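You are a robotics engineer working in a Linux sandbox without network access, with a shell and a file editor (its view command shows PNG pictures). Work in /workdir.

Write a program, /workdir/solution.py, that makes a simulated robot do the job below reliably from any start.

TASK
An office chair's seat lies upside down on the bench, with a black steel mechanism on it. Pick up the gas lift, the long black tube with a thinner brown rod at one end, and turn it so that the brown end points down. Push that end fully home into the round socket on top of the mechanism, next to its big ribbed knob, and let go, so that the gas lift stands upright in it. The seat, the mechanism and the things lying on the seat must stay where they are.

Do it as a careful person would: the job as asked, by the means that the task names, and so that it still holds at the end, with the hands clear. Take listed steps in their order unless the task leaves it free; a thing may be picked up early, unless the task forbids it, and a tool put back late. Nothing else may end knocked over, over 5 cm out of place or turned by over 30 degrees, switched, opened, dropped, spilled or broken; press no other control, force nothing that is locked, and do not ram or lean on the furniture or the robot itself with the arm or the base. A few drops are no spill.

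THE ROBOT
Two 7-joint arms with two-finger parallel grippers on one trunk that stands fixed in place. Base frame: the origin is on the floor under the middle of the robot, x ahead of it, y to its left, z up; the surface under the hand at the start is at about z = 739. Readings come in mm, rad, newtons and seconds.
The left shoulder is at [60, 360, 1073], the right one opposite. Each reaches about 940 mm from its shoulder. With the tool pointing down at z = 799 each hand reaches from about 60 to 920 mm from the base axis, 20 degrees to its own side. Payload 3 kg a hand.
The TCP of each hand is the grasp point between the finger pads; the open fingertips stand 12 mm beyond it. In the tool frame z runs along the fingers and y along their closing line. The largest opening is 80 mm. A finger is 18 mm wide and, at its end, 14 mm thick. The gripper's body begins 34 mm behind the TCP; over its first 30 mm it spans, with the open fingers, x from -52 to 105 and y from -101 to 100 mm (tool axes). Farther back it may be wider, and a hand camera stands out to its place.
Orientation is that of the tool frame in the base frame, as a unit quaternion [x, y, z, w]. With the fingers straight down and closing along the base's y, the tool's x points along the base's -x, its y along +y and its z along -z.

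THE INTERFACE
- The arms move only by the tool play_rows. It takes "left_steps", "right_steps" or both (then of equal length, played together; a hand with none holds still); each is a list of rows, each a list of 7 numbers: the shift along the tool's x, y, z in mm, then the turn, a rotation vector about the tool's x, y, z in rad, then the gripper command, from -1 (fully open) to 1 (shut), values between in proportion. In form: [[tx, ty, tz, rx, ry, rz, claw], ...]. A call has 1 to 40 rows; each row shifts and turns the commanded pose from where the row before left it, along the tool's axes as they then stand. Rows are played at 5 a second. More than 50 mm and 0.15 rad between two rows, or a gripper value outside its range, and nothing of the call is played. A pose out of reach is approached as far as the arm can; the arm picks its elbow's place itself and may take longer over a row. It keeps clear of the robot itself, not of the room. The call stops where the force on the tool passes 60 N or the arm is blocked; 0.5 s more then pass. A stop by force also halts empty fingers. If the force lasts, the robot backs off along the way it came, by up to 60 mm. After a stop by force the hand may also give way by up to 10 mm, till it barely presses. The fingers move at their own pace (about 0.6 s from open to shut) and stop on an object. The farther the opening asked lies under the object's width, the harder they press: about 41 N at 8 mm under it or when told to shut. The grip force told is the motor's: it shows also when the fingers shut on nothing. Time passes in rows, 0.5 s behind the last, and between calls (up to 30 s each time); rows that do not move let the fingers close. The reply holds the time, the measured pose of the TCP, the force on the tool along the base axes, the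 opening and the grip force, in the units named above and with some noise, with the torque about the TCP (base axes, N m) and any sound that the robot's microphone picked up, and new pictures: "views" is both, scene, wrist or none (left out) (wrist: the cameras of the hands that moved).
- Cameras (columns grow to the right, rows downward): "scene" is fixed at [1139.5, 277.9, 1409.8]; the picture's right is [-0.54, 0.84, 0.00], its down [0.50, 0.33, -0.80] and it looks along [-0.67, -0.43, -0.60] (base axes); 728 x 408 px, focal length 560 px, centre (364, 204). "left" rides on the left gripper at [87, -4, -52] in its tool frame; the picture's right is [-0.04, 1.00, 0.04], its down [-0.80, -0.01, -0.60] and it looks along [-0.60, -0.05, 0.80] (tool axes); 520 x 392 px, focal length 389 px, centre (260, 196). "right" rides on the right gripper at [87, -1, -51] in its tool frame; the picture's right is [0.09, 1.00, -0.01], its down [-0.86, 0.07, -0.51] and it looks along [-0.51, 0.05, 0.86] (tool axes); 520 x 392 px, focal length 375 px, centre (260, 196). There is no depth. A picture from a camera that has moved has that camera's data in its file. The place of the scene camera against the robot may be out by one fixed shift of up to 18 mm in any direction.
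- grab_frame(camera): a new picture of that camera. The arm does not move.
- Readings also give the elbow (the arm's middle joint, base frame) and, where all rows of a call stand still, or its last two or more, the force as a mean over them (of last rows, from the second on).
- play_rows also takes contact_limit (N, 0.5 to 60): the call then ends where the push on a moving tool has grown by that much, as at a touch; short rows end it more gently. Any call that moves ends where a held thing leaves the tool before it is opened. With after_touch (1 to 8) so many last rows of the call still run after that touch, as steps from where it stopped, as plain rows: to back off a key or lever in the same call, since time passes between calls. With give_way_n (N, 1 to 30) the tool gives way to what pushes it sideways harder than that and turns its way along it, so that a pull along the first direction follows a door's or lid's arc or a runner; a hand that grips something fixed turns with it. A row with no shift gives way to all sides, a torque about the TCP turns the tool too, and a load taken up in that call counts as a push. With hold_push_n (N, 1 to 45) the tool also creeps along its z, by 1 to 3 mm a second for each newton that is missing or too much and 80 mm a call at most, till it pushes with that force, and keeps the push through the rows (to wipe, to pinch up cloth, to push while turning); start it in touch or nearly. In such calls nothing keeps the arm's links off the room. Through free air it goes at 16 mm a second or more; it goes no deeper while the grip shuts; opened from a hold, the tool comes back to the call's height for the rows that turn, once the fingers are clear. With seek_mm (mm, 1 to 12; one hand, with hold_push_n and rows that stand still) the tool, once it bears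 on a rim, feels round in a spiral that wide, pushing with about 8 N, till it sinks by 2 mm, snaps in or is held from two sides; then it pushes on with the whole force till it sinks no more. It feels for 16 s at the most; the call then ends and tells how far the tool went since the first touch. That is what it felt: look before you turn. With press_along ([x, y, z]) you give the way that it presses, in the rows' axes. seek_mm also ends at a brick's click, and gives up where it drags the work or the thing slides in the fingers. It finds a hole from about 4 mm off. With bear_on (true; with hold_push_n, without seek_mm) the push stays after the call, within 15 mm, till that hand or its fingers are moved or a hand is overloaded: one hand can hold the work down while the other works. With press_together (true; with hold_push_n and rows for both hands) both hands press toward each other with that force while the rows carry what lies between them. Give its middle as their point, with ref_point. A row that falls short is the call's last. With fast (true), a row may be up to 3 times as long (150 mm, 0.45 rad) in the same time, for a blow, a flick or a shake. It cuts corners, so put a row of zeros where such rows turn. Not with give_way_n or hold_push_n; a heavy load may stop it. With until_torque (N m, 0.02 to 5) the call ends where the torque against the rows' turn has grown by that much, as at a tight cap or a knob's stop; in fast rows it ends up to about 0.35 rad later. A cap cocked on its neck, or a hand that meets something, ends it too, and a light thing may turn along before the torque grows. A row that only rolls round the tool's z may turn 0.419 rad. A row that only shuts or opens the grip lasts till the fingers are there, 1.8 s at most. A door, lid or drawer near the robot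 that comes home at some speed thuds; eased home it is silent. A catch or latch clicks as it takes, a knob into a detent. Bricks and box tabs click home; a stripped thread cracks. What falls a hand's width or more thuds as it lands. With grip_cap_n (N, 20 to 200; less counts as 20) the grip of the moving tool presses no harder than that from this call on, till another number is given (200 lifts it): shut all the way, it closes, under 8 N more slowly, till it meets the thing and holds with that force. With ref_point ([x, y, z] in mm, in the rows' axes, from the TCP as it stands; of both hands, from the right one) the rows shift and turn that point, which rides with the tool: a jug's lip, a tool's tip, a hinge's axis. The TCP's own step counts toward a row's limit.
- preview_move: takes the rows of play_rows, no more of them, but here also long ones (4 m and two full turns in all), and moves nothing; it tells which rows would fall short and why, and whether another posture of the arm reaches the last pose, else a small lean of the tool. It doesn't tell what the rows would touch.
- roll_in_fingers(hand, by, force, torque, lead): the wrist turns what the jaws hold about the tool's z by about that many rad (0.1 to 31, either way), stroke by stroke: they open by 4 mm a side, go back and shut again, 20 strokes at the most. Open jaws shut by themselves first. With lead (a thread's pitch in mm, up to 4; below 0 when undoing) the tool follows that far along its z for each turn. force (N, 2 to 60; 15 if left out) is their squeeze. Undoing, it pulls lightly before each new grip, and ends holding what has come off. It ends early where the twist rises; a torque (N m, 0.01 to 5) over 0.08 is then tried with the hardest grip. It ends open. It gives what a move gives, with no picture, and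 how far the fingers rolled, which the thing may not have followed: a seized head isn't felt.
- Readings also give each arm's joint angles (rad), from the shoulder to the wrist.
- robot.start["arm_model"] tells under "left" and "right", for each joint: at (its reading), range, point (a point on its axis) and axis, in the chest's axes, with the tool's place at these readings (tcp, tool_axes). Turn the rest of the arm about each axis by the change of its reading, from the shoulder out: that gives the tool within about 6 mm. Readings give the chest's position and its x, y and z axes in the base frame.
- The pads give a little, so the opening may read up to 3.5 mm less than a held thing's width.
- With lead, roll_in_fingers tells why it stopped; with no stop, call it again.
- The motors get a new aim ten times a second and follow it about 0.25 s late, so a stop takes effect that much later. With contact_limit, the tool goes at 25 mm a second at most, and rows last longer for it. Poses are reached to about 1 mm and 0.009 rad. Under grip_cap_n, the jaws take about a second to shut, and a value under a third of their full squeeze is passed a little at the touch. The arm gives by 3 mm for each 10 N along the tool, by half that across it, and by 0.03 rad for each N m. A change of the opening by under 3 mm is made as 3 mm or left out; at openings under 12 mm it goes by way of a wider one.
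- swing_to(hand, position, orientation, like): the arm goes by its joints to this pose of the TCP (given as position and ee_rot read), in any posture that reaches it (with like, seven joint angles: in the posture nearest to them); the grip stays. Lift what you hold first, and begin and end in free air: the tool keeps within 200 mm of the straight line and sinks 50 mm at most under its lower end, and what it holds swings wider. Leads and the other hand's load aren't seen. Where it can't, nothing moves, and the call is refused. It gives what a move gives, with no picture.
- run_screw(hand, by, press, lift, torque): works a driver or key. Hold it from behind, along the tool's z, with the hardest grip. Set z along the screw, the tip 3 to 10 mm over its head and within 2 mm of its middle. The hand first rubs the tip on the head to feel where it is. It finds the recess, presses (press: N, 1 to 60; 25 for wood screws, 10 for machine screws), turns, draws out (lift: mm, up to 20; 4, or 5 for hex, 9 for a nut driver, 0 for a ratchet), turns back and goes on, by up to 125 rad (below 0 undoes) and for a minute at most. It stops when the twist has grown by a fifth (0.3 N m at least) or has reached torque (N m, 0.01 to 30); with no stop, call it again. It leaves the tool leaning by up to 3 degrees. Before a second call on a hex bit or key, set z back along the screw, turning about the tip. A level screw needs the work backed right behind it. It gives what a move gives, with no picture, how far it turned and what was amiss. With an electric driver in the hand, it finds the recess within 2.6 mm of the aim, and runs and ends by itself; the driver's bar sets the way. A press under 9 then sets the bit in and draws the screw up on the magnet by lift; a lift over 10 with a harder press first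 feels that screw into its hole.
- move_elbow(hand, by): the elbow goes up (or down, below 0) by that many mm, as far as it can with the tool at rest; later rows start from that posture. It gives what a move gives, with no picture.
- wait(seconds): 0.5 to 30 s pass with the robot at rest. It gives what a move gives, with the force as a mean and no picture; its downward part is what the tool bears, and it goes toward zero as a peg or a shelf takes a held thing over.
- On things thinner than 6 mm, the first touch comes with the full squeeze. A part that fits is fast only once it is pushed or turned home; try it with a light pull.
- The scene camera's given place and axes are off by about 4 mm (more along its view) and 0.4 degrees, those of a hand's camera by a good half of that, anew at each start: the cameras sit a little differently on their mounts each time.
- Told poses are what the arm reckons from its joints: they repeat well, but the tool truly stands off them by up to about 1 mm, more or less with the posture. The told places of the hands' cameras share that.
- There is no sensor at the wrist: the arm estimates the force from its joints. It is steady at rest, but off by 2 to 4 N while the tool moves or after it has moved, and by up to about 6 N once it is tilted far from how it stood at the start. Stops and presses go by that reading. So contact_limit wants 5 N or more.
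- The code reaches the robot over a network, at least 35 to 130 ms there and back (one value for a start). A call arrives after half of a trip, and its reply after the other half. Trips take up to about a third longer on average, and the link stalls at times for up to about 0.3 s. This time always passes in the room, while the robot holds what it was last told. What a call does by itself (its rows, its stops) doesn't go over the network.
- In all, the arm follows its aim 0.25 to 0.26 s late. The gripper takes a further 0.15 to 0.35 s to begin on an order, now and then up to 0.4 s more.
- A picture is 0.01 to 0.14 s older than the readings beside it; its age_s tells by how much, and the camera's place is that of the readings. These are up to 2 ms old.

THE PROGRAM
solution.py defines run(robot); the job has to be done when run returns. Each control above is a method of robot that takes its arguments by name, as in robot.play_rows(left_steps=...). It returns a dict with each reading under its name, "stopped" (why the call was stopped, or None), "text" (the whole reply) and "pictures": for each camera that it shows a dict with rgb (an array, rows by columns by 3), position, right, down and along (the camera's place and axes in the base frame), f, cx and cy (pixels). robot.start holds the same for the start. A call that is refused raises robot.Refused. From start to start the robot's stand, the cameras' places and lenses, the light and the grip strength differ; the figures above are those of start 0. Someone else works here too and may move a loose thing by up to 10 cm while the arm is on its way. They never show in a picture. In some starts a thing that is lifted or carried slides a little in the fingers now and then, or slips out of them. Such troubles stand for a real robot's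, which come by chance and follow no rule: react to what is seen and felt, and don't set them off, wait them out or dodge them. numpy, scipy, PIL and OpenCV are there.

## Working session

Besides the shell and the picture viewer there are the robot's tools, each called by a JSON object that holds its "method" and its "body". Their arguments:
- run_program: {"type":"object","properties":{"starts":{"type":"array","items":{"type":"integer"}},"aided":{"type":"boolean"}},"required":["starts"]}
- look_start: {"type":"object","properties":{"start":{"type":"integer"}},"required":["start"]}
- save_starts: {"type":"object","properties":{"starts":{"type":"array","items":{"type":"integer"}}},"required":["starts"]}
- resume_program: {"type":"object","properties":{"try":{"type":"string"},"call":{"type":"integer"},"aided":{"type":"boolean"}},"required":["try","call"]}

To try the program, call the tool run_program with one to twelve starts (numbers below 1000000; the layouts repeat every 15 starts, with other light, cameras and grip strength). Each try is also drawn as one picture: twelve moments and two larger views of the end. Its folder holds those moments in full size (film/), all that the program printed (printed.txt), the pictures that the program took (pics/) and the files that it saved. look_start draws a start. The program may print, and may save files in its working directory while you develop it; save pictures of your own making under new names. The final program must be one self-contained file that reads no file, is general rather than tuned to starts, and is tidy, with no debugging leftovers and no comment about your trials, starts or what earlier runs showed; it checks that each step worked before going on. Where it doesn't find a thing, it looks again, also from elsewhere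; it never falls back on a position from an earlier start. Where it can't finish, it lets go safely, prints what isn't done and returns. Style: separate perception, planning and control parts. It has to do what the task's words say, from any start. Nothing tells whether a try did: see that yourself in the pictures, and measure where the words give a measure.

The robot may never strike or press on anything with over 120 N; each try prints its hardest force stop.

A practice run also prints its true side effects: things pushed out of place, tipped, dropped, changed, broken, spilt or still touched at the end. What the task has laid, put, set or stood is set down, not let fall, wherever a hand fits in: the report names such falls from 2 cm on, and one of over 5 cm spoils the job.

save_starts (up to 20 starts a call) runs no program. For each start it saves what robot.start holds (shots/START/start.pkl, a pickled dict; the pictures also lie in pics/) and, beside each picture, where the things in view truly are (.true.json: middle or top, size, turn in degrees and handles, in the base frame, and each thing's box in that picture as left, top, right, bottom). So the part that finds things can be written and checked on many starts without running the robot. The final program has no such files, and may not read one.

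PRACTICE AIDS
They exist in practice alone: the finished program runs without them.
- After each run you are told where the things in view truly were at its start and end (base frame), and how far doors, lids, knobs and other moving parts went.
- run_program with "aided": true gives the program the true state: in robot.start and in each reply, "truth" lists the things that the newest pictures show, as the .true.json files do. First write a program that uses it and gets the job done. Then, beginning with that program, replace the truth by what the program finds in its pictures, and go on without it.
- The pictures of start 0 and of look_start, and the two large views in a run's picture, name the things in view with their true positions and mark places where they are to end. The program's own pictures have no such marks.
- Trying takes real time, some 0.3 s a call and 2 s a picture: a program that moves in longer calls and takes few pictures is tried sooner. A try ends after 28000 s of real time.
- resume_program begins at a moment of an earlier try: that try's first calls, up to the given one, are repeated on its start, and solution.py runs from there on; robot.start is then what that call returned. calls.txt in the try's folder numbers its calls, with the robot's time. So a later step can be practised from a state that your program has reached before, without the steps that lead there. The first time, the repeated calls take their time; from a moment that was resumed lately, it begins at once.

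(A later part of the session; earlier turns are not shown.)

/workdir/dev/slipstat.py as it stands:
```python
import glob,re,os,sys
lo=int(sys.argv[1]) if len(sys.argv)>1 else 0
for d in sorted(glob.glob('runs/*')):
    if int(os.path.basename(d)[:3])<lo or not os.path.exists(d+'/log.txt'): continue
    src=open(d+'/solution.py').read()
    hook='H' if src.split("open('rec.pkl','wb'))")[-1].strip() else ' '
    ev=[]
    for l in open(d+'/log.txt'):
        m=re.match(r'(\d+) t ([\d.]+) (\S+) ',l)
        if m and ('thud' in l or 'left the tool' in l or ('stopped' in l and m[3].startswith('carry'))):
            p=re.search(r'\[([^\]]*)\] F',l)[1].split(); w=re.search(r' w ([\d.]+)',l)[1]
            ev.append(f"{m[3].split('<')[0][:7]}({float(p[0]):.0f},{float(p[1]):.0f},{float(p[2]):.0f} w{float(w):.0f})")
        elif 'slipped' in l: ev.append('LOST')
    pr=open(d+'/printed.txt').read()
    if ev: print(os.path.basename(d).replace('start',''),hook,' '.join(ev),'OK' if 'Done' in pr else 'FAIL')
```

{"method": "run_program", "body": {"starts": [210,211,212,213,214,215,216,217,218,219,220,221]}}

```text
start 210: the program ran to its end; ended at 96 s after 77 calls; force stops 0; side effects: none; picture: runs/043_start210/film.png
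truly, at the start (base frame, mm): tilt housing middle [739.0, 71.0, 852.0], turned to -0.0 degrees (shut 0.0, open 10.0); gas lift outer tube middle [777.0, -291.0, 1028.0], slid to -0.0 (shut 0.0, open 106.0); tilt tension knob middle [693.0, 76.0, 908.0], turned to 0.0 degrees (shut 0.0, open 720.0); machine screw middle [634.0, 29.0, 830.0], turned -97.0 degrees; machine screw middle [744.0, 160.0, 824.0], turned 73.0 degrees; chair tilt mechanism middle [760.0, 68.0, 840.0], turned -97.0 degrees; long cross-head screwdriver middle [616.0, -30.0, 832.0], turned -21.0 degrees; seat height lever middle [755.0, -154.0, 867.0], turned to -0.0 degrees (shut 0.0, open 9.0); gas lift middle [777.0, -291.0, 835.0], turned -98.0 degrees; chair seat middle [754.0, 68.0, 785.0], turned -97.0 degrees; oil can middle [551.0, -594.0, 838.0], turned 106.0 degrees
truly, at the end (base frame, mm): tilt housing middle [738.0, 70.0, 852.0], turned to -0.0 degrees (shut 0.0, open 10.0); gas lift outer tube middle [785.0, 65.0, 1154.0], slid to -0.0 (shut 0.0, open 106.0); gas lift middle [785.0, 65.0, 962.0], turned -70.0 degrees; tilt tension knob middle [692.0, 76.0, 908.0], turned to 0.0 degrees (shut 0.0, open 720.0); machine screw middle [744.0, 160.0, 824.0], turned 73.0 degrees; seat height lever middle [754.0, -154.0, 867.0], turned to -0.0 degrees (shut 0.0, open 9.0); chair tilt mechanism middle [759.0, 68.0, 840.0], turned -97.0 degrees; long cross-head screwdriver middle [616.0, -30.0, 832.0], turned -21.0 degrees; machine screw middle [634.0, 29.0, 830.0], turned -97.0 degrees; chair seat middle [754.0, 68.0, 785.0], turned -97.0 degrees
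truly, parts that move: tilt housing turns from 0 (shut) to 10 (open) degrees: -0 at the start, -0 to -0 on the way, -0 at the end; gas lift outer tube slides from 0 (shut) to 106 (open) mm: -0 at the start, -0 to -0 on the way, -0 at the end; tilt tension knob turns from 0 (shut) to 720 (open) degrees: 0 at the start, 0 to 0 on the way, 0 at the end; seat height lever turns from 0 (shut) to 9 (open) degrees: -0 at the start, -0 to -0 on the way, -0 at the end
Done: the gas lift stands in the socket, pushed home.

start 211: the program ran to its end; ended at 148 s after 116 calls; force stops 0; side effects: none; picture: runs/043_start211/film.png
truly, at the start (base frame, mm): tilt housing middle [742.0, 202.0, 778.0], turned to -0.0 degrees (shut 0.0, open 10.0); tilt tension knob middle [700.0, 202.0, 830.0], turned to 0.0 degrees (shut 0.0, open 720.0); gas lift outer tube middle [553.0, -125.0, 700.0], slid to -0.0 (shut 0.0, open 97.0); machine screw middle [652.0, 152.0, 759.0], turned -90.0 degrees; seat height lever middle [782.0, 1.0, 793.0], turned to -0.0 degrees (shut 0.0, open 9.0); gas lift middle [727.0, -108.0, 700.0], turned -84.0 degrees; machine screw middle [736.0, 283.0, 753.0], turned 80.0 degrees; long cross-head screwdriver middle [642.0, 97.0, 761.0], turned -14.0 degrees; chair tilt mechanism middle [761.0, 202.0, 768.0], turned -90.0 degrees
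truly, at the end (base frame, mm): tilt housing middle [742.0, 202.0, 778.0], turned to -0.0 degrees (shut 0.0, open 10.0); gas lift outer tube middle [784.0, 202.0, 1054.0], slid to -0.0 (shut 0.0, open 97.0); gas lift middle [784.0, 202.0, 879.0], turned -139.0 degrees; tilt tension knob middle [699.0, 202.0, 830.0], turned to 0.0 degrees (shut 0.0, open 720.0); seat height lever middle [781.0, 1.0, 793.0], turned to -0.0 degrees (shut 0.0, open 9.0); machine screw middle [736.0, 283.0, 753.0], turned 80.0 degrees; long cross-head screwdriver middle [641.0, 97.0, 760.0], turned -13.0 degrees; chair tilt mechanism middle [761.0, 202.0, 768.0], turned -90.0 degrees; machine screw middle [652.0, 152.0, 759.0], turned -90.0 degrees; chair seat middle [756.0, 202.0, 718.0], turned -90.0 degrees
truly, parts that move: tilt housing turns from 0 (shut) to 10 (open) degrees: -0 at the start, -0 to -0 on the way, -0 at the end; tilt tension knob turns from 0 (shut) to 720 (open) degrees: 0 at the start, 0 to 0 on the way, 0 at the end; gas lift outer tube slides from 0 (shut) to 97 (open) mm: -0 at the start, -0 to -0 on the way, -0 at the end; seat height lever turns from 0 (shut) to 9 (open) degrees: -0 at the start, -0 to -0 on the way, -0 at the end; castor wheel turns from 0 (shut) to 360 (open) degrees: 0 at the start, 0 to 0 on the way, 0 at the end
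Done: the gas lift stands in the socket, pushed home.

start 212: the program ran to its end; ended at 97 s after 76 calls; force stops 0; side effects: none; picture: runs/043_start212/film.png
truly, at the start (base frame, mm): tilt housing middle [757.0, 146.0, 758.0], turned to -0.0 degrees (shut 0.0, open 10.0); tilt tension knob middle [716.0, 146.0, 808.0], turned to 0.0 degrees (shut 0.0, open 720.0); machine screw middle [669.0, 99.0, 739.0], turned -91.0 degrees; machine screw middle [753.0, 224.0, 734.0], turned 79.0 degrees; chair tilt mechanism middle [776.0, 145.0, 748.0], turned -91.0 degrees; seat height lever middle [791.0, -50.0, 772.0], turned to -0.0 degrees (shut 0.0, open 9.0); gas lift outer tube middle [566.0, -151.0, 683.0], slid to -0.0 (shut 0.0, open 93.0); gas lift middle [735.0, -163.0, 683.0], turned -94.0 degrees; long cross-head screwdriver middle [658.0, 46.0, 741.0], turned -15.0 degrees; chair seat middle [771.0, 145.0, 700.0], turned -91.0 degrees; sponge middle [827.0, -390.0, 674.0]; scrubbing brush middle [755.0, -515.0, 702.0], turned -88.0 degrees
truly, at the end (base frame, mm): tilt housing middle [757.0, 146.0, 758.0], turned to -0.0 degrees (shut 0.0, open 10.0); gas lift outer tube middle [798.0, 145.0, 1025.0], slid to -0.0 (shut 0.0, open 93.0); gas lift middle [798.0, 145.0, 855.0], turned 175.0 degrees; seat height lever middle [791.0, -50.0, 772.0], turned to -0.0 degrees (shut 0.0, open 9.0); tilt tension knob middle [716.0, 146.0, 808.0], turned to 0.0 degrees (shut 0.0, open 720.0); long cross-head screwdriver middle [658.0, 46.0, 741.0], turned -15.0 degrees; machine screw middle [669.0, 99.0, 739.0], turned -91.0 degrees; chair tilt mechanism middle [776.0, 145.0, 748.0], turned -91.0 degrees; chair seat middle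 [771.0, 145.0, 700.0], turned -91.0 degrees; machine screw middle [753.0, 224.0, 734.0], turned 79.0 degrees; left-hand loop armrest middle [864.0, 606.0, 713.0], turned 111.0 degrees
truly, parts that move: tilt housing turns from 0 (shut) to 10 (open) degrees: -0 at the start, -0 to -0 on the way, -0 at the end; tilt tension knob turns from 0 (shut) to 720 (open) degrees: 0 at the start, 0 to 0 on the way, 0 at the end; seat height lever turns from 0 (shut) to 9 (open) degrees: -0 at the start, -0 to -0 on the way, -0 at the end; gas lift outer tube slides from 0 (shut) to 93 (open) mm: -0 at the start, -0 to -0 on the way, -0 at the end; castor wheel turns from 0 (shut) to 360 (open) degrees: -0 at the start, -0 to -0 on the way, -0 at the end; castor wheel turns from 0 (shut) to 360 (open) degrees: -0 at the start, -0 to -0 on the way, -0 at the end
Done: the gas lift stands in the socket, pushed home.

start 213: the program ran to its end; ended at 96 s after 75 calls; force stops 0; side effects: none; picture: runs/043_start213/film.png
truly, at the start (base frame, mm): tilt housing middle [730.0, 104.0, 867.0], turned to -0.0 degrees (shut 0.0, open 10.0); gas lift outer tube middle [759.0, -257.0, 1045.0], slid to -0.0 (shut 0.0, open 107.0); lid middle [749.0, -433.0, 979.0], turned 3.0 degrees; tilt tension knob middle [683.0, 108.0, 924.0], turned to 0.0 degrees (shut 0.0, open 720.0); gas lift middle [759.0, -257.0, 850.0], turned -95.0 degrees; oil can middle [550.0, -406.0, 853.0], turned 104.0 degrees; seat height lever middle [751.0, -123.0, 883.0], turned to -0.0 degrees (shut 0.0, open 9.0); water bottle middle [749.0, -433.0, 868.0], turned 3.0 degrees; machine screw middle [624.0, 59.0, 845.0], turned -96.0 degrees; long cross-head screwdriver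 middle [607.0, -1.0, 847.0], turned -20.0 degrees; machine screw middle [733.0, 194.0, 839.0], turned 74.0 degrees; chair tilt mechanism middle [751.0, 101.0, 855.0], turned -96.0 degrees; chair seat middle [745.0, 101.0, 800.0], turned -96.0 degrees
truly, at the end (base frame, mm): tilt housing middle [729.0, 103.0, 867.0], turned to -0.0 degrees (shut 0.0, open 10.0); gas lift outer tube middle [776.0, 98.0, 1173.0], slid to -0.0 (shut 0.0, open 107.0); gas lift middle [776.0, 98.0, 978.0], turned -72.0 degrees; tilt tension knob middle [682.0, 108.0, 924.0], turned to 0.0 degrees (shut 0.0, open 720.0); machine screw middle [732.0, 194.0, 839.0], turned 74.0 degrees; seat height lever middle [750.0, -124.0, 883.0], turned to -0.0 degrees (shut 0.0, open 9.0); chair tilt mechanism middle [750.0, 101.0, 855.0], turned -96.0 degrees; long cross-head screwdriver middle [606.0, -1.0, 846.0], turned -23.0 degrees; chair seat middle [745.0, 101.0, 800.0], turned -96.0 degrees; lid middle [749.0, -433.0, 979.0], turned 3.0 degrees
truly, parts that move: tilt housing turns from 0 (shut) to 10 (open) degrees: -0 at the start, -0 to -0 on the way, -0 at the end; gas lift outer tube slides from 0 (shut) to 107 (open) mm: -0 at the start, -0 to -0 on the way, -0 at the end; tilt tension knob turns from 0 (shut) to 720 (open) degrees: 0 at the start, 0 to 0 on the way, 0 at the end; seat height lever turns from 0 (shut) to 9 (open) degrees: -0 at the start, -0 to -0 on the way, -0 at the end
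Done: the gas lift stands in the socket, pushed home.

start 214: the program ran to its end; ended at 158 s after 118 calls; force stops 0; side effects: none; picture: runs/043_start214/film.png
truly, at the start (base frame, mm): tilt housing middle [817.0, 191.0, 740.0], turned to -0.0 degrees (shut 0.0, open 10.0); tilt tension knob middle [776.0, 187.0, 789.0], turned to 0.0 degrees (shut 0.0, open 720.0); machine screw middle [733.0, 136.0, 721.0], turned -85.0 degrees; machine screw middle [805.0, 268.0, 716.0], turned 84.0 degrees; gas lift outer tube middle [660.0, -114.0, 665.0], slid to -0.0 (shut 0.0, open 93.0); long cross-head screwdriver middle [728.0, 82.0, 723.0], turned -10.0 degrees; chair tilt mechanism middle [835.0, 192.0, 730.0], turned -85.0 degrees; seat height lever middle [869.0, 1.0, 753.0], turned to -0.0 degrees (shut 0.0, open 9.0); chair seat middle [830.0, 191.0, 682.0], turned -85.0 degrees; gas lift middle [828.0, -110.0, 665.0], turned -89.0 degrees
truly, at the end (base frame, mm): tilt housing middle [817.0, 191.0, 740.0], turned to -0.0 degrees (shut 0.0, open 10.0); gas lift outer tube middle [857.0, 194.0, 1005.0], slid to -0.0 (shut 0.0, open 93.0); gas lift middle [857.0, 194.0, 836.0], turned -139.0 degrees; tilt tension knob middle [776.0, 187.0, 789.0], turned to 0.0 degrees (shut 0.0, open 720.0); machine screw middle [805.0, 268.0, 716.0], turned 84.0 degrees; seat height lever middle [869.0, 1.0, 753.0], turned to -0.0 degrees (shut 0.0, open 9.0); long cross-head screwdriver middle [728.0, 82.0, 723.0], turned -10.0 degrees; chair tilt mechanism middle [835.0, 192.0, 730.0], turned -85.0 degrees; machine screw middle [733.0, 136.0, 721.0], turned -85.0 degrees; chair seat middle [830.0, 191.0, 682.0], turned -85.0 degrees
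truly, parts that move: tilt housing turns from 0 (shut) to 10 (open) degrees: -0 at the start, -0 to -0 on the way, -0 at the end; tilt tension knob turns from 0 (shut) to 720 (open) degrees: 0 at the start, 0 to 0 on the way, 0 at the end; gas lift outer tube slides from 0 (shut) to 93 (open) mm: -0 at the start, -0 to -0 on the way, -0 at the end; seat height lever turns from 0 (shut) to 9 (open) degrees: -0 at the start, -0 to -0 on the way, -0 at the end; castor wheel turns from 0 (shut) to 360 (open) degrees: 0 at the start, 0 to 0 on the way, 0 at the end; castor wheel turns from 0 (shut) to 360 (open) degrees: 0 at the start, 0 to 0 on the way, 0 at the end
Done: the gas lift stands in the socket, pushed home.

start 215: the program ran to its end; ended at 241 s after 219 calls; force stops 0; side effects: none; picture: runs/043_start215/film.png
truly, at the start (base frame, mm): tilt housing middle [753.0, 88.0, 761.0], turned to -0.0 degrees (shut 0.0, open 10.0); tilt tension knob middle [712.0, 93.0, 810.0], turned to 0.0 degrees (shut 0.0, open 720.0); machine screw middle [660.0, 51.0, 742.0], turned -97.0 degrees; gas lift outer tube middle [536.0, -202.0, 685.0], slid to -0.0 (shut 0.0, open 93.0); machine screw middle [757.0, 167.0, 737.0], turned 73.0 degrees; seat height lever middle [767.0, -109.0, 775.0], turned to -0.0 degrees (shut 0.0, open 9.0); gas lift middle [706.0, -209.0, 685.0], turned -92.0 degrees; chair tilt mechanism middle [771.0, 86.0, 751.0], turned -97.0 degrees; long cross-head screwdriver middle [644.0, -1.0, 744.0], turned -21.0 degrees; chair seat middle [766.0, 86.0, 702.0], turned -97.0 degrees; sponge middle [699.0, -431.0, 677.0]
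truly, at the end (base frame, mm): tilt housing middle [753.0, 88.0, 761.0], turned to -0.0 degrees (shut 0.0, open 10.0); gas lift outer tube middle [794.0, 83.0, 1027.0], slid to -0.0 (shut 0.0, open 93.0); gas lift middle [794.0, 83.0, 858.0], turned -161.0 degrees; seat height lever middle [767.0, -109.0, 775.0], turned to -0.0 degrees (shut 0.0, open 9.0); tilt tension knob middle [712.0, 93.0, 810.0], turned to 0.0 degrees (shut 0.0, open 720.0); machine screw middle [757.0, 167.0, 737.0], turned 73.0 degrees; long cross-head screwdriver middle [644.0, -1.0, 744.0], turned -21.0 degrees; chair tilt mechanism middle [772.0, 86.0, 751.0], turned -97.0 degrees; machine screw middle [660.0, 51.0, 742.0], turned -97.0 degrees; chair seat middle [766.0, 86.0, 702.0], turned -97.0 degrees
truly, parts that move: tilt housing turns from 0 (shut) to 10 (open) degrees: -0 at the start, -0 to -0 on the way, -0 at the end; tilt tension knob turns from 0 (shut) to 720 (open) degrees: 0 at the start, 0 to 0 on the way, 0 at the end; gas lift outer tube slides from 0 (shut) to 93 (open) mm: -0 at the start, -0 to -0 on the way, -0 at the end; seat height lever turns from 0 (shut) to 9 (open) degrees: -0 at the start, -0 to -0 on the way, -0 at the end; castor wheel turns from 0 (shut) to 360 (open) degrees: 0 at the start, 0 to 0 on the way, 0 at the end; castor wheel turns from 0 (shut) to 360 (open) degrees: 0 at the start, 0 to 0 on the way, 0 at the end; castor wheel turns from 0 (shut) to 360 (open) degrees: 0 at the start, 0 to 0 on the way, 0 at the end
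Setback: the gas lift slipped out of the fingers.
Setback: the gas lift slipped out of the fingers.
Done: the gas lift stands in the socket, pushed home.

start 216: the simulator could not run this start; take another

start 217: the program ran to its end; ended at 108 s after 81 calls; force stops 0; side effects: none; picture: runs/043_start217/film.png
truly, at the start (base frame, mm): tilt housing middle [673.0, 187.0, 866.0], turned to -0.0 degrees (shut 0.0, open 10.0); gas lift outer tube middle [762.0, -163.0, 1043.0], slid to -0.0 (shut 0.0, open 107.0); tilt tension knob middle [625.0, 186.0, 923.0], turned to 0.0 degrees (shut 0.0, open 720.0); seat height lever middle [723.0, -34.0, 881.0], turned to -0.0 degrees (shut 0.0, open 9.0); gas lift middle [762.0, -163.0, 849.0], turned -88.0 degrees; machine screw middle [574.0, 129.0, 844.0], turned -88.0 degrees; machine screw middle [663.0, 277.0, 838.0], turned 82.0 degrees; oil can middle [613.0, -318.0, 852.0], turned 95.0 degrees; chair tilt mechanism middle [694.0, 188.0, 854.0], turned -88.0 degrees; long cross-head screwdriver middle [565.0, 67.0, 846.0], turned -12.0 degrees; chair seat middle [688.0, 187.0, 799.0], turned -88.0 degrees
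truly, at the end (base frame, mm): tilt housing middle [672.0, 187.0, 866.0], turned to -0.0 degrees (shut 0.0, open 10.0); gas lift outer tube middle [719.0, 189.0, 1171.0], slid to -0.0 (shut 0.0, open 107.0); gas lift middle [719.0, 189.0, 977.0], turned -62.0 degrees; tilt tension knob middle [625.0, 185.0, 923.0], turned to 0.0 degrees (shut 0.0, open 720.0); machine screw middle [663.0, 277.0, 838.0], turned 82.0 degrees; seat height lever middle [723.0, -34.0, 881.0], turned to -0.0 degrees (shut 0.0, open 9.0); machine screw middle [574.0, 129.0, 844.0], turned -88.0 degrees; chair tilt mechanism middle [693.0, 188.0, 854.0], turned -88.0 degrees; long cross-head screwdriver middle [565.0, 67.0, 846.0], turned -12.0 degrees; chair seat middle [688.0, 187.0, 799.0], turned -88.0 degrees
truly, parts that move: tilt housing turns from 0 (shut) to 10 (open) degrees: -0 at the start, -0 to -0 on the way, -0 at the end; gas lift outer tube slides from 0 (shut) to 107 (open) mm: -0 at the start, -0 to -0 on the way, -0 at the end; tilt tension knob turns from 0 (shut) to 720 (open) degrees: 0 at the start, 0 to 0 on the way, 0 at the end; seat height lever turns from 0 (shut) to 9 (open) degrees: -0 at the start, -0 to -0 on the way, -0 at the end
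Done: the gas lift stands in the socket, pushed home.

start 218: the program ran to its end; ended at 573 s after 486 calls; force stops 0; side effects: none; picture: runs/043_start218/film.png
truly, at the start (base frame, mm): tilt housing middle [784.0, 47.0, 754.0], turned to -0.0 degrees (shut 0.0, open 10.0); tilt tension knob middle [743.0, 51.0, 803.0], turned to 0.0 degrees (shut 0.0, open 720.0); machine screw middle [785.0, 126.0, 729.0], turned 75.0 degrees; gas lift outer tube middle [570.0, -214.0, 678.0], slid to -0.0 (shut 0.0, open 93.0); machine screw middle [692.0, 7.0, 735.0], turned -95.0 degrees; chair tilt mechanism middle [802.0, 46.0, 743.0], turned -95.0 degrees; chair seat middle [797.0, 46.0, 695.0], turned -95.0 degrees; short cross-head screwdriver middle [733.0, 577.0, 667.0], turned -95.0 degrees; seat height lever middle [805.0, -150.0, 767.0], turned to -0.0 degrees (shut 0.0, open 9.0); gas lift middle [737.0, -239.0, 678.0], turned -99.0 degrees; long cross-head screwdriver middle [679.0, -46.0, 737.0], turned -19.0 degrees
truly, at the end (base frame, mm): tilt housing middle [784.0, 47.0, 754.0], turned to -0.0 degrees (shut 0.0, open 10.0); gas lift outer tube middle [825.0, 44.0, 1020.0], slid to -0.0 (shut 0.0, open 93.0); gas lift middle [825.0, 44.0, 851.0], turned 163.0 degrees; seat height lever middle [805.0, -150.0, 767.0], turned to -0.0 degrees (shut 0.0, open 9.0); tilt tension knob middle [743.0, 51.0, 803.0], turned to 0.0 degrees (shut 0.0, open 720.0); long cross-head screwdriver middle [679.0, -46.0, 737.0], turned -19.0 degrees; machine screw middle [692.0, 7.0, 735.0], turned -95.0 degrees; chair tilt mechanism middle [802.0, 46.0, 743.0], turned -95.0 degrees; chair seat middle [797.0, 46.0, 695.0], turned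 -95.0 degrees; machine screw middle [785.0, 126.0, 729.0], turned 75.0 degrees
truly, parts that move: tilt housing turns from 0 (shut) to 10 (open) degrees: -0 at the start, -0 to -0 on the way, -0 at the end; tilt tension knob turns from 0 (shut) to 720 (open) degrees: 0 at the start, 0 to 0 on the way, 0 at the end; gas lift outer tube slides from 0 (shut) to 93 (open) mm: -0 at the start, -0 to -0 on the way, -0 at the end; seat height lever turns from 0 (shut) to 9 (open) degrees: -0 at the start, -0 to -0 on the way, -0 at the end; castor wheel turns from 0 (shut) to 360 (open) degrees: 0 at the start, 0 to 0 on the way, 0 at the end; castor wheel turns from 0 (shut) to 360 (open) degrees: 0 at the start, 0 to 0 on the way, 0 at the end; castor wheel turns from 0 (shut) to 360 (open) degrees: 0 at the start, 0 to 0 on the way, 0 at the end
Setback: the gas lift slipped out of the fingers.
Setback: a free move was stopped in row 1 (right hand): the held thing left the tool; the commanded pose is now the measured one.
Setback: the fingers met something on their way round the tube.
Setback: the gas lift slipped out of the fingers.
Setback: the fingers met something on their way round the tube.
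Setback: the fingers met something on their way round the tube.
Setback: the gas lift slipped out of the fingers.
Setback: the fingers met something on their way round the tube.
Setback: the fingers met something on their way round the tube.
Setback: the fingers met something on their way round the tube.
Done: the gas lift stands in the socket, pushed home.

start 219: the program ran to its end; ended at 161 s after 127 calls; force stops 0; side effects: none; picture: runs/043_start219/film.png
truly, at the start (base frame, mm): tilt housing middle [686.0, 135.0, 864.0], turned to -0.0 degrees (shut 0.0, open 10.0); tilt tension knob middle [639.0, 138.0, 920.0], turned to 0.0 degrees (shut 0.0, open 720.0); gas lift outer tube middle [726.0, -226.0, 1040.0], slid to -0.0 (shut 0.0, open 106.0); machine screw middle [583.0, 86.0, 842.0], turned -93.0 degrees; machine screw middle [684.0, 224.0, 836.0], turned 77.0 degrees; chair tilt mechanism middle [707.0, 134.0, 852.0], turned -93.0 degrees; long cross-head screwdriver middle [569.0, 26.0, 845.0], turned -17.0 degrees; chair seat middle [701.0, 133.0, 797.0], turned -93.0 degrees; seat height lever middle [716.0, -88.0, 879.0], turned to -0.0 degrees (shut 0.0, open 9.0); gas lift middle [726.0, -226.0, 847.0], turned -90.0 degrees
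truly, at the end (base frame, mm): tilt housing middle [685.0, 135.0, 864.0], turned to -0.0 degrees (shut 0.0, open 10.0); gas lift outer tube middle [732.0, 132.0, 1167.0], slid to -0.0 (shut 0.0, open 106.0); gas lift middle [732.0, 132.0, 974.0], turned -62.0 degrees; tilt tension knob middle [639.0, 137.0, 920.0], turned to 0.0 degrees (shut 0.0, open 720.0); machine screw middle [684.0, 224.0, 836.0], turned 77.0 degrees; seat height lever middle [716.0, -88.0, 879.0], turned to -0.0 degrees (shut 0.0, open 9.0); chair tilt mechanism middle [707.0, 134.0, 852.0], turned -93.0 degrees; long cross-head screwdriver middle [569.0, 26.0, 845.0], turned -17.0 degrees; chair seat middle [701.0, 133.0, 797.0], turned -93.0 degrees; machine screw middle [583.0, 86.0, 842.0], turned -93.0 degrees
truly, parts that move: tilt housing turns from 0 (shut) to 10 (open) degrees: -0 at the start, -0 to -0 on the way, -0 at the end; tilt tension knob turns from 0 (shut) to 720 (open) degrees: 0 at the start, 0 to 0 on the way, 0 at the end; gas lift outer tube slides from 0 (shut) to 106 (open) mm: -0 at the start, -0 to -0 on the way, -0 at the end; seat height lever turns from 0 (shut) to 9 (open) degrees: -0 at the start, -0 to -0 on the way, -0 at the end
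Setback: a free move was stopped in row 5 (right hand): the held thing left the tool; the commanded pose is now the measured one.
Done: the gas lift stands in the socket, pushed home.

start 220: the program ran to its end; ended at 153 s after 116 calls; force stops 0; side effects: none; picture: runs/043_start220/film.png
truly, at the start (base frame, mm): tilt housing middle [835.0, 120.0, 733.0], turned to -0.0 degrees (shut 0.0, open 10.0); tilt tension knob middle [795.0, 124.0, 782.0], turned to 0.0 degrees (shut 0.0, open 720.0); gas lift outer tube middle [628.0, -151.0, 658.0], slid to -0.0 (shut 0.0, open 92.0); machine screw middle [744.0, 81.0, 714.0], turned -96.0 degrees; machine screw middle [838.0, 197.0, 709.0], turned 74.0 degrees; chair tilt mechanism middle [853.0, 118.0, 723.0], turned -96.0 degrees; gas lift middle [794.0, -171.0, 658.0], turned -97.0 degrees; long cross-head screwdriver middle [730.0, 30.0, 716.0], turned -20.0 degrees; chair seat middle [848.0, 118.0, 675.0], turned -96.0 degrees; seat height lever middle [853.0, -75.0, 746.0], turned to -0.0 degrees (shut 0.0, open 9.0); short cross-head screwdriver middle [794.0, 633.0, 648.0], turned -96.0 degrees; scrubbing brush middle [747.0, -568.0, 673.0], turned -125.0 degrees
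truly, at the end (base frame, mm): tilt housing middle [835.0, 120.0, 733.0], turned to -0.0 degrees (shut 0.0, open 10.0); gas lift outer tube middle [875.0, 115.0, 996.0], slid to -0.0 (shut 0.0, open 92.0); gas lift middle [875.0, 115.0, 828.0], turned -143.0 degrees; tilt tension knob middle [795.0, 124.0, 782.0], turned to 0.0 degrees (shut 0.0, open 720.0); seat height lever middle [852.0, -75.0, 746.0], turned to -0.0 degrees (shut 0.0, open 9.0); long cross-head screwdriver middle [730.0, 30.0, 716.0], turned -20.0 degrees; chair tilt mechanism middle [853.0, 118.0, 723.0], turned -96.0 degrees; machine screw middle [744.0, 81.0, 714.0], turned -96.0 degrees; chair seat middle [848.0, 118.0, 675.0], turned -96.0 degrees
truly, parts that move: tilt housing turns from 0 (shut) to 10 (open) degrees: -0 at the start, -0 to -0 on the way, -0 at the end; tilt tension knob turns from 0 (shut) to 720 (open) degrees: 0 at the start, 0 to 0 on the way, 0 at the end; gas lift outer tube slides from 0 (shut) to 92 (open) mm: -0 at the start, -0 to -0 on the way, -0 at the end; seat height lever turns from 0 (shut) to 9 (open) degrees: -0 at the start, -0 to -0 on the way, -0 at the end; castor wheel turns from 0 (shut) to 360 (open) degrees: 0 at the start, 0 to 0 on the way, 0 at the end; castor wheel turns from 0 (shut) to 360 (open) degrees: 0 at the start, 0 to 0 on the way, 0 at the end
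Done: the gas lift stands in the socket, pushed home.

start 221: the program ran to its end; ended at 230 s after 201 calls; force stops 0; side effects: none; picture: runs/043_start221/film.png
truly, at the start (base frame, mm): tilt housing middle [743.0, 261.0, 740.0], turned to -0.0 degrees (shut 0.0, open 10.0); tilt tension knob middle [702.0, 257.0, 789.0], turned to 0.0 degrees (shut 0.0, open 720.0); machine screw middle [729.0, 338.0, 716.0], turned 86.0 degrees; machine screw middle [661.0, 205.0, 721.0], turned -84.0 degrees; chair tilt mechanism middle [761.0, 263.0, 729.0], turned -84.0 degrees; gas lift outer tube middle [582.0, -75.0, 665.0], slid to -0.0 (shut 0.0, open 93.0); chair seat middle [756.0, 262.0, 682.0], turned -84.0 degrees; short cross-head screwdriver middle [596.0, 769.0, 653.0], turned -84.0 degrees; long cross-head screwdriver middle [657.0, 151.0, 723.0], turned -8.0 degrees; seat height lever middle [800.0, 73.0, 753.0], turned to -0.0 degrees (shut 0.0, open 9.0); gas lift middle [749.0, -47.0, 665.0], turned -80.0 degrees
truly, at the end (base frame, mm): tilt housing middle [743.0, 261.0, 740.0], turned to -0.0 degrees (shut 0.0, open 10.0); gas lift outer tube middle [783.0, 265.0, 1005.0], slid to -0.0 (shut 0.0, open 93.0); gas lift middle [783.0, 265.0, 836.0], turned -135.0 degrees; tilt tension knob middle [702.0, 257.0, 789.0], turned to 0.0 degrees (shut 0.0, open 720.0); seat height lever middle [800.0, 73.0, 753.0], turned to -0.0 degrees (shut 0.0, open 9.0); long cross-head screwdriver middle [657.0, 151.0, 723.0], turned -8.0 degrees; chair tilt mechanism middle [761.0, 263.0, 729.0], turned -84.0 degrees; machine screw middle [661.0, 205.0, 721.0], turned -84.0 degrees; chair seat middle [756.0, 262.0, 682.0],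 turned -84.0 degrees
truly, parts that move: tilt housing turns from 0 (shut) to 10 (open) degrees: -0 at the start, -0 to -0 on the way, -0 at the end; tilt tension knob turns from 0 (shut) to 720 (open) degrees: 0 at the start, 0 to 0 on the way, 0 at the end; gas lift outer tube slides from 0 (shut) to 93 (open) mm: -0 at the start, -0 to -0 on the way, -0 at the end; seat height lever turns from 0 (shut) to 9 (open) degrees: -0 at the start, -0 to -0 on the way, -0 at the end; castor wheel turns from 0 (shut) to 360 (open) degrees: -0 at the start, -0 to -0 on the way, -0 at the end; castor wheel turns from 0 (shut) to 360 (open) degrees: -0 at the start, -0 to -0 on the way, -0 at the end; castor wheel turns from 0 (shut) to 360 (open) degrees: -0 at the start, -0 to -0 on the way, -0 at the end
Setback: the gas lift slipped out of the fingers.
Done: the gas lift stands in the socket, pushed home.
```

```bash
cd /workdir; python dev/slipstat.py 43; dev/T 043_start218 "find_gas|TROUBLE|thud|roll_clear.*(hold_push|contact)|reach_round.*contact" 150
```

```text
043_211   carry(784,74,1066 w47) OK
043_214   carry(863,81,1025 w45) OK
043_215   carry(802,-225,987 w48) raise_u(802,-226,1104 w0) LOST carry(873,-228,1099 w46) LOST OK
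043_218   LOST clear_e(430,360,1254 w80) raise_u(653,-242,784 w0) LOST raise_u(642,-240,752 w28) LOST OK
043_219   check_h(391,316,1281 w80) OK
043_220   carry(865,34,1024 w45) OK
043_221   carry(672,-18,1013 w46) LOST carry(790,146,1029 w45) OK
 >> find lift [ 819.1 -251.39 684.15] ax [-56.66 8.53 0.48] k 0.958
32 reach_round<take r C [ 632.1 -222.9 682.6] F [-1.4 2.2 0.5] w 65.0 
!! TROUBLE the gas lift slipped out of the fingers
!! TROUBLE a free move was LEFT 1
 >> find lift [ 821.82 -243.47 683.8 ] ax [-56.68 8.44 -0.08] k 0.953
78 reach_round<take r C [ 635.4 -219.2 708.1] F [-1.9 0.9 1.1] w 64.0 STOP 10
!! TROUBLE the fingers met something on their way round the tube
84 roll_clear<pick r C [ 635.7 -215.7 712.8] F [ 0.2 1.8 -0.5] w 0.0 STOP 16
85 roll_clear<pick r {8.0} [ 630.5 -251.2 711.7] F [-1.8 2.2 7.1] w 0.0 
 >> find lift [ 819.8 -260.72 683.92] ax [-56.71 8.15 0.6 ] k 0.958
125 reach_round<take r C [ 632. -232.6 682. ] F [-2.3 0.7 -0.6] w 64.6 
!! TROUBLE the gas lift slipped out of the fingers
 >> find lift [ 819.77 -217.82 686.1 ] ax [-56.93 6.49 0.21] k 0.931
169 reach_round<take r C [ 636. -204.2 729.7] F [-0.2 3. -0.4] w 65.0 STOP 7
!! TROUBLE the fingers met something on their way round the tube
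175 roll_clear<pick r C [ 636.8 -197.3 712.7] F [-1. 1.5 1.2] w 0.0 STOP 16
176 roll_clear<pick r {8.0} [ 633.8 -233.3 711.7] F [-3.6 1.4 4.6] w 0.0 
 >> find lift [ 822.52 -237.23 683.68] ax [-56.89 6.82 0.54] k 0.949
216 reach_round<take r C [ 635.7 -219.3 707.6] F [-1.5 0.4 2. ] w 64.6 STOP 11
!! TROUBLE the fingers met something on their way round the tube
222 roll_clear<pick r C [ 637. -214.3 712.7] F [-0.3 1.6 0.3] w 0.0 STOP 16
223 roll_clear<pick r {8.0} [ 633. -250.2 712.2] F [-1.9 2.5 7.7] w 0.0 
 >> find lift [ 822.08 -254.23 683.37] ax [-56.93 6.44 0.88] k 0.960
263 reach_round<take r C [ 633.4 -233. 683.2] F [-1.8 1.6 1. ] w 65.0 
!! TROUBLE the gas lift slipped out of the fingers
 >> find lift [ 818.66 -209.41 689.27] ax [-57.05 5.35 0.08] k 0.932
307 reach_round<take r C [ 633.3 -198.6 730.7] F [-0.4 1. -0.4] w 64.0 STOP 7
!! TROUBLE the fingers met something on their way round the tube
313 roll_clear<pick r C [ 634.2 -190.9 712.7] F [-2.7 2.2 7.2] w 0.0 
 >> find lift [ 819.54 -209.02 687.71] ax [-57.05 5.37 0.4 ] k 0.932
353 reach_round<take r C [ 634.6 -199.5 730.7] F [-0.6 -0.8 0. ] w 64.0 STOP 7
!! TROUBLE the fingers met something on their way round the tube
359 roll_clear<pick r C [ 635.9 -192. 712.8] F [-2. 2.3 0.8] w 0.0 STOP 16
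360 roll_clear<pick r {8.0} [ 632.8 -227.6 711.6] F [-1.8 0.1 6.2] w 0.0 
 >> find lift [ 819.55 -228.18 685.19] ax [-57.01 5.78 0.31] k 0.933
400 reach_round<take r C [ 634.6 -215. 713.4] F [-0.7 0.7 0.4] w 64.0 STOP 10
!! TROUBLE the fingers met something on their way round the tube
406 roll_clear<pick r C [ 636.3 -208.7 712.8] F [0.6 1.1 0.9] w 0.0 STOP 16
407 roll_clear<pick r {8.0} [ 633.2 -245.7 711.6] F [0.6 2.7 5.2] w 0.0 
 >> find lift [ 824.15 -246.65 681.09] ax [-57.01 5.71 0.66] k 0.961
447 reach_round<take r C [ 635.3 -226.3 681.7] F [ 0.2 2.6 -0.2] w 65.0 
```

```bash
cd /workdir && dev/T 043_start219 "find_gas|TROUBLE|thud|raise_upright play|clear_empty|take<" 150
```

```text
 >> find lift [ 722.39 -222.48 754. ] ax [ 0.17 -0.3 57.3 ] k 1.040
33 take<pick r [ 728.6 -225.8 1084.6] F [-4.6 2.2 1.9] w 52.4 
35 raise_upright r [ 728.3 -226.2 1099. ] F [-3. 2.2 -7.4] w 52.4 
36 raise_upright r [ 729.5 -226.5 1242.3] F [-3.8 2.5 -6.3] w 52.4 
!! TROUBLE a free move was LEFT 5
45 clear_empty_hands wait r [ 728.9 -226.9 1243.2] F [-4.1 1.8 1.5] w 0.0 
47 clear_empty_hands l [ 430.6 359.9 1253. ] F [-1. 1.2 -0.3] w 79.9 
48 clear_empty_hands r [ 728.9 -226.9 1243.3] F [-4.1 3.2 1.2] w 79.8 
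49 clear_empty_hands r [ 698.9 -278.7 1242.6] F [-4.6 1.5 1.1] w 79.8 
50 clear_empty_hands r [ 613.8 -426.4 1240.6] F [-4.1 0.8 1.9] w 79.8 
52 clear_empty_hands r [ 429.9 -360. 1253.2] F [-2.7 0.1 1.8] w 79.8 
 >> find lift [ 727.55 -226.64 753.84] ax [ 0.43 -0.36 57.3 ] k 1.039
85 take<pick r [ 733.5 -230.6 1083.1] F [-4.5 1.8 2.5] w 52.1 
87 raise_upright r [ 733.5 -231.2 1097.4] F [-3.1 1. -9.5] w 52.1 
88 raise_upright r [ 733.1 -230.4 1240. ] F [-4.8 0.4 -8.2] w 52.1 
```

View /workdir/runs/043_start218/film.png

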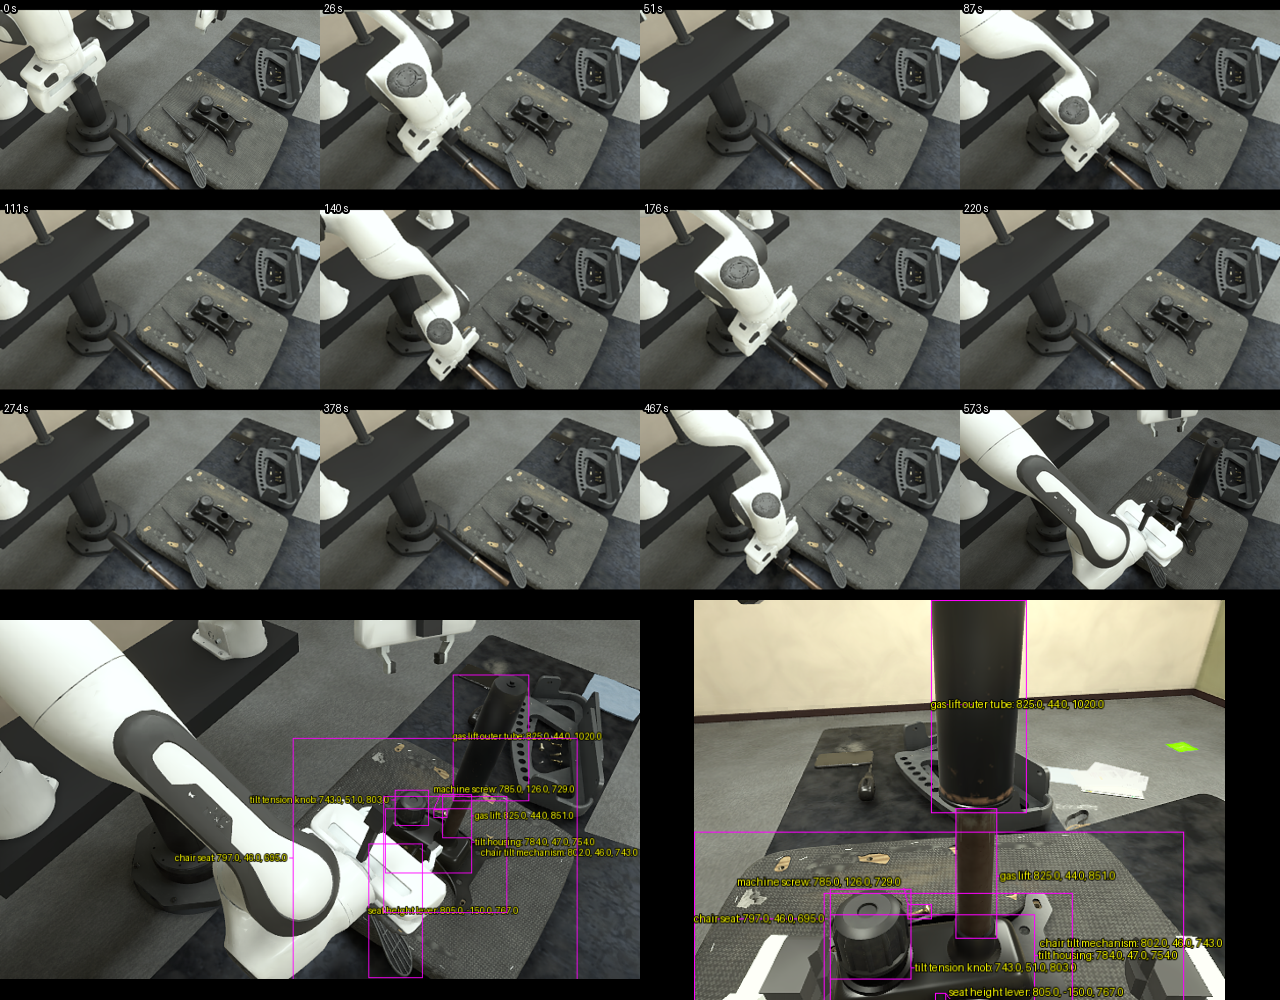

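```bash
cd /workdir && for r in 043_start215 043_start221; do echo == $r; dev/T $r "find_gas|find_sock|locate_held|TROUBLE|thud|raise_upright.* play|carry.* play|take<" 130 | grep -v check_hold | head -34; done
```

```text
== 043_start215
 >> find lift [ 790.95 -209.52 687.15] ax [-57.25 2.44 -0.22] k 0.962
 >> find_socket sock [791.94 86.99 804.97] k 0.943
33 take<pick r [ 602.9 -201.2 687.2] F [-3.1 -1.9 0. ] w 45.5 
35 raise_upright r [ 602.9 -201.7 701.6] F [-0.3 -1.6 -9.8] w 45.5 
36 raise_upright r [ 784.4 -224.9 985.7] F [ 0. 0.6 -8.3] w 45.5 
 >> locate_held lift [ 794.73 -209.74 798.33] ax [-1.84 -3.02 57.19] k 0.931
50 carry<carry r C [ 802.2 -224.7 987.2] F [-0.6 1.6 1.7] w 47.5 thud STOP 5
 >> locate_held lift [ 814.96 -226.09 668.52] ax [-1.67 1.05 57.27] k 0.932
63 raise_upright<carry r [ 801.9 -225.7 1002. ] F [ -0.5 -1. -10.6] w 45.2 
64 raise_upright<carry r [ 802.5 -226. 1103.8] F [-1.4 -0.5 -0.5] w 0.0 LEFT 5
!! TROUBLE the gas lift slipped out of the fingers
 >> find lift [ 808.95 -222.18 666.42] ax [ 0.46 -0. 57.3 ] k 0.927
 >> find_socket sock [791.68 86.9 805.74] k 0.947
105 take<pick r [ 812. -226.3 957.7] F [-0.4 0.8 -1. ] w 46.2 
107 raise_upright r [ 812.1 -226.6 971.6] F [ 0.8 1.6 -11.9] w 46.2 
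108 raise_upright r [ 812.5 -225.9 1101. ] F [ 0. 0.7 -9. ] w 46.2 
 >> locate_held lift [ 815.81 -227.32 805.02] ax [-0.31 0.5 57.3 ] k 0.944
122 carry<carry r C [ 872.7 -228.1 1098.7] F [-0.7 0.9 1. ] w 45.9 thud STOP 10
!! TROUBLE the gas lift slipped out of the fingers
 >> find lift [ 873.93 -223.76 665.01] ax [ 0.89 -0.14 57.29] k 0.938
 >> find_socket sock [791.27 86.84 805.84] k 0.943
174 take<pick r [ 878.4 -229.3 958.2] F [-0.8 -0.3 1. ] w 45.9 
176 raise_upright r [ 879. -229.6 972.1] F [-0.7 1.5 -9.4] w 45.9 
177 raise_upright r [ 878.4 -229.1 1098.9] F [ 0.5 0. -9.4] w 45.9 
 >> locate_held lift [ 879.32 -228.03 805.26] ax [ 0.15 0.2 57.3 ] k 0.938
191 carry<carry r C [ 808.2 38.9 1131.6] F [ 0.5 -0.1 -9.2] w 45.9 
192 carry<carry r C [ 792.9 85.2 1137.6] F [-1.2 -1.1 -8.8] w 45.9 
 >> locate_held lift [791.84 86.47 844.76] ax [ 0.43 0.02 57.3 ] k 0.937
 >> locate_held lift [795.57 84.97 832.98] ax [ 0.66 -0.11 57.3 ] k 0.937
== 043_start221
 >> find lift [828.55 -29.89 670.2 ] ax [-56.48 -9.64 0.49] k 0.949
 >> find_socket sock [778.31 263.96 788.22] k 0.924
33 take<pick r [645.2 -63.9 666.9] F [3. 0.8 0.9] w 45.5 
35 raise_upright r [645.2 -63.9 681.3] F [ 0.4 -0.9 -8.4] w 45.5 
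36 raise_upright r [827.3 -42.5 968.7] F [-0.5 0.2 -7.4] w 45.5 
 >> locate_held lift [826.43 -45.47 741.85] ax [ 0.84 1.86 57.26] k 0.930
49 raise_upright r [827.3 -42.4 984. ] F [-0.3 -0.2 -9.1] w 45.5 
50 raise_upright r [ 827.1 -43.4 1011.7] F [-1.8 1.8 -8.1] w 45.5 
 >> locate_held lift [826.4 -46.65 782.96] ax [ 1.12 2.55 57.23] k 0.930
65 carry<carry r C [ 671.6 -18.5 1012.9] F [0.2 0.7 1.5] w 45.5 thud STOP 19
!! TROUBLE the gas lift slipped out of the fingers
 >> find lift [666.42 -4.69 656.61] ax [ 0.14 -0.19 57.3 ] k 0.896
 >> find_socket sock [777.9 263.79 789.01] k 0.923
117 take<pick r [672.4 -8.8 936.7] F [-0.3 0.7 6. ] w 45.5 
119 raise_upright r [672.4 -9.2 950.1] F [-0.9 0.8 -8.1] w 45.5 
120 raise_upright r [ 673. -8.8 1080. ] F [-1.6 0.5 -8.5] w 45.5 
 >> locate_held lift [670.5 -9.65 786.09] ax [ 0.27 0.15 57.3 ] k 0.930
135 carry<carry r C [ 600.8 0.9 1079.1] F [ 0.5 2.4 -8.3] w 45.5 
 >> locate_held lift [600.42 4.62 785.64] ax [ 0.27 -0.56 57.3 ] k 0.930
152 take<pass_over l [ 600.6 1.9 1027.4] F [ 2.8 -1.9 -3.4] w 45.5 
159 carry<carry l C [ 789.7 146.1 1029. ] F [ 0.7 -4.4 -12.6] w 45.4 STOP 27
 >> locate_held lift [786.31 147.94 787.76] ax [ 0.44 0.06 57.3 ] k 0.930
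171 carry<bring_to_socket l [ 790.2 146. 1056.7] F [ 0.8 -5. -14.2] w 45.4 
172 carry<carry l C [ 779.6 261.4 1067.6] F [ 0.2 -4.3 -13.5] w 45.4 
 >> locate_held lift [778.06 259.31 825.08] ax [-0.19 0.42 57.3 ] k 0.928
 >> locate_held lift [777.85 263.89 814.51] ax [-0.3 0.27 57.3 ] k 0.927
```

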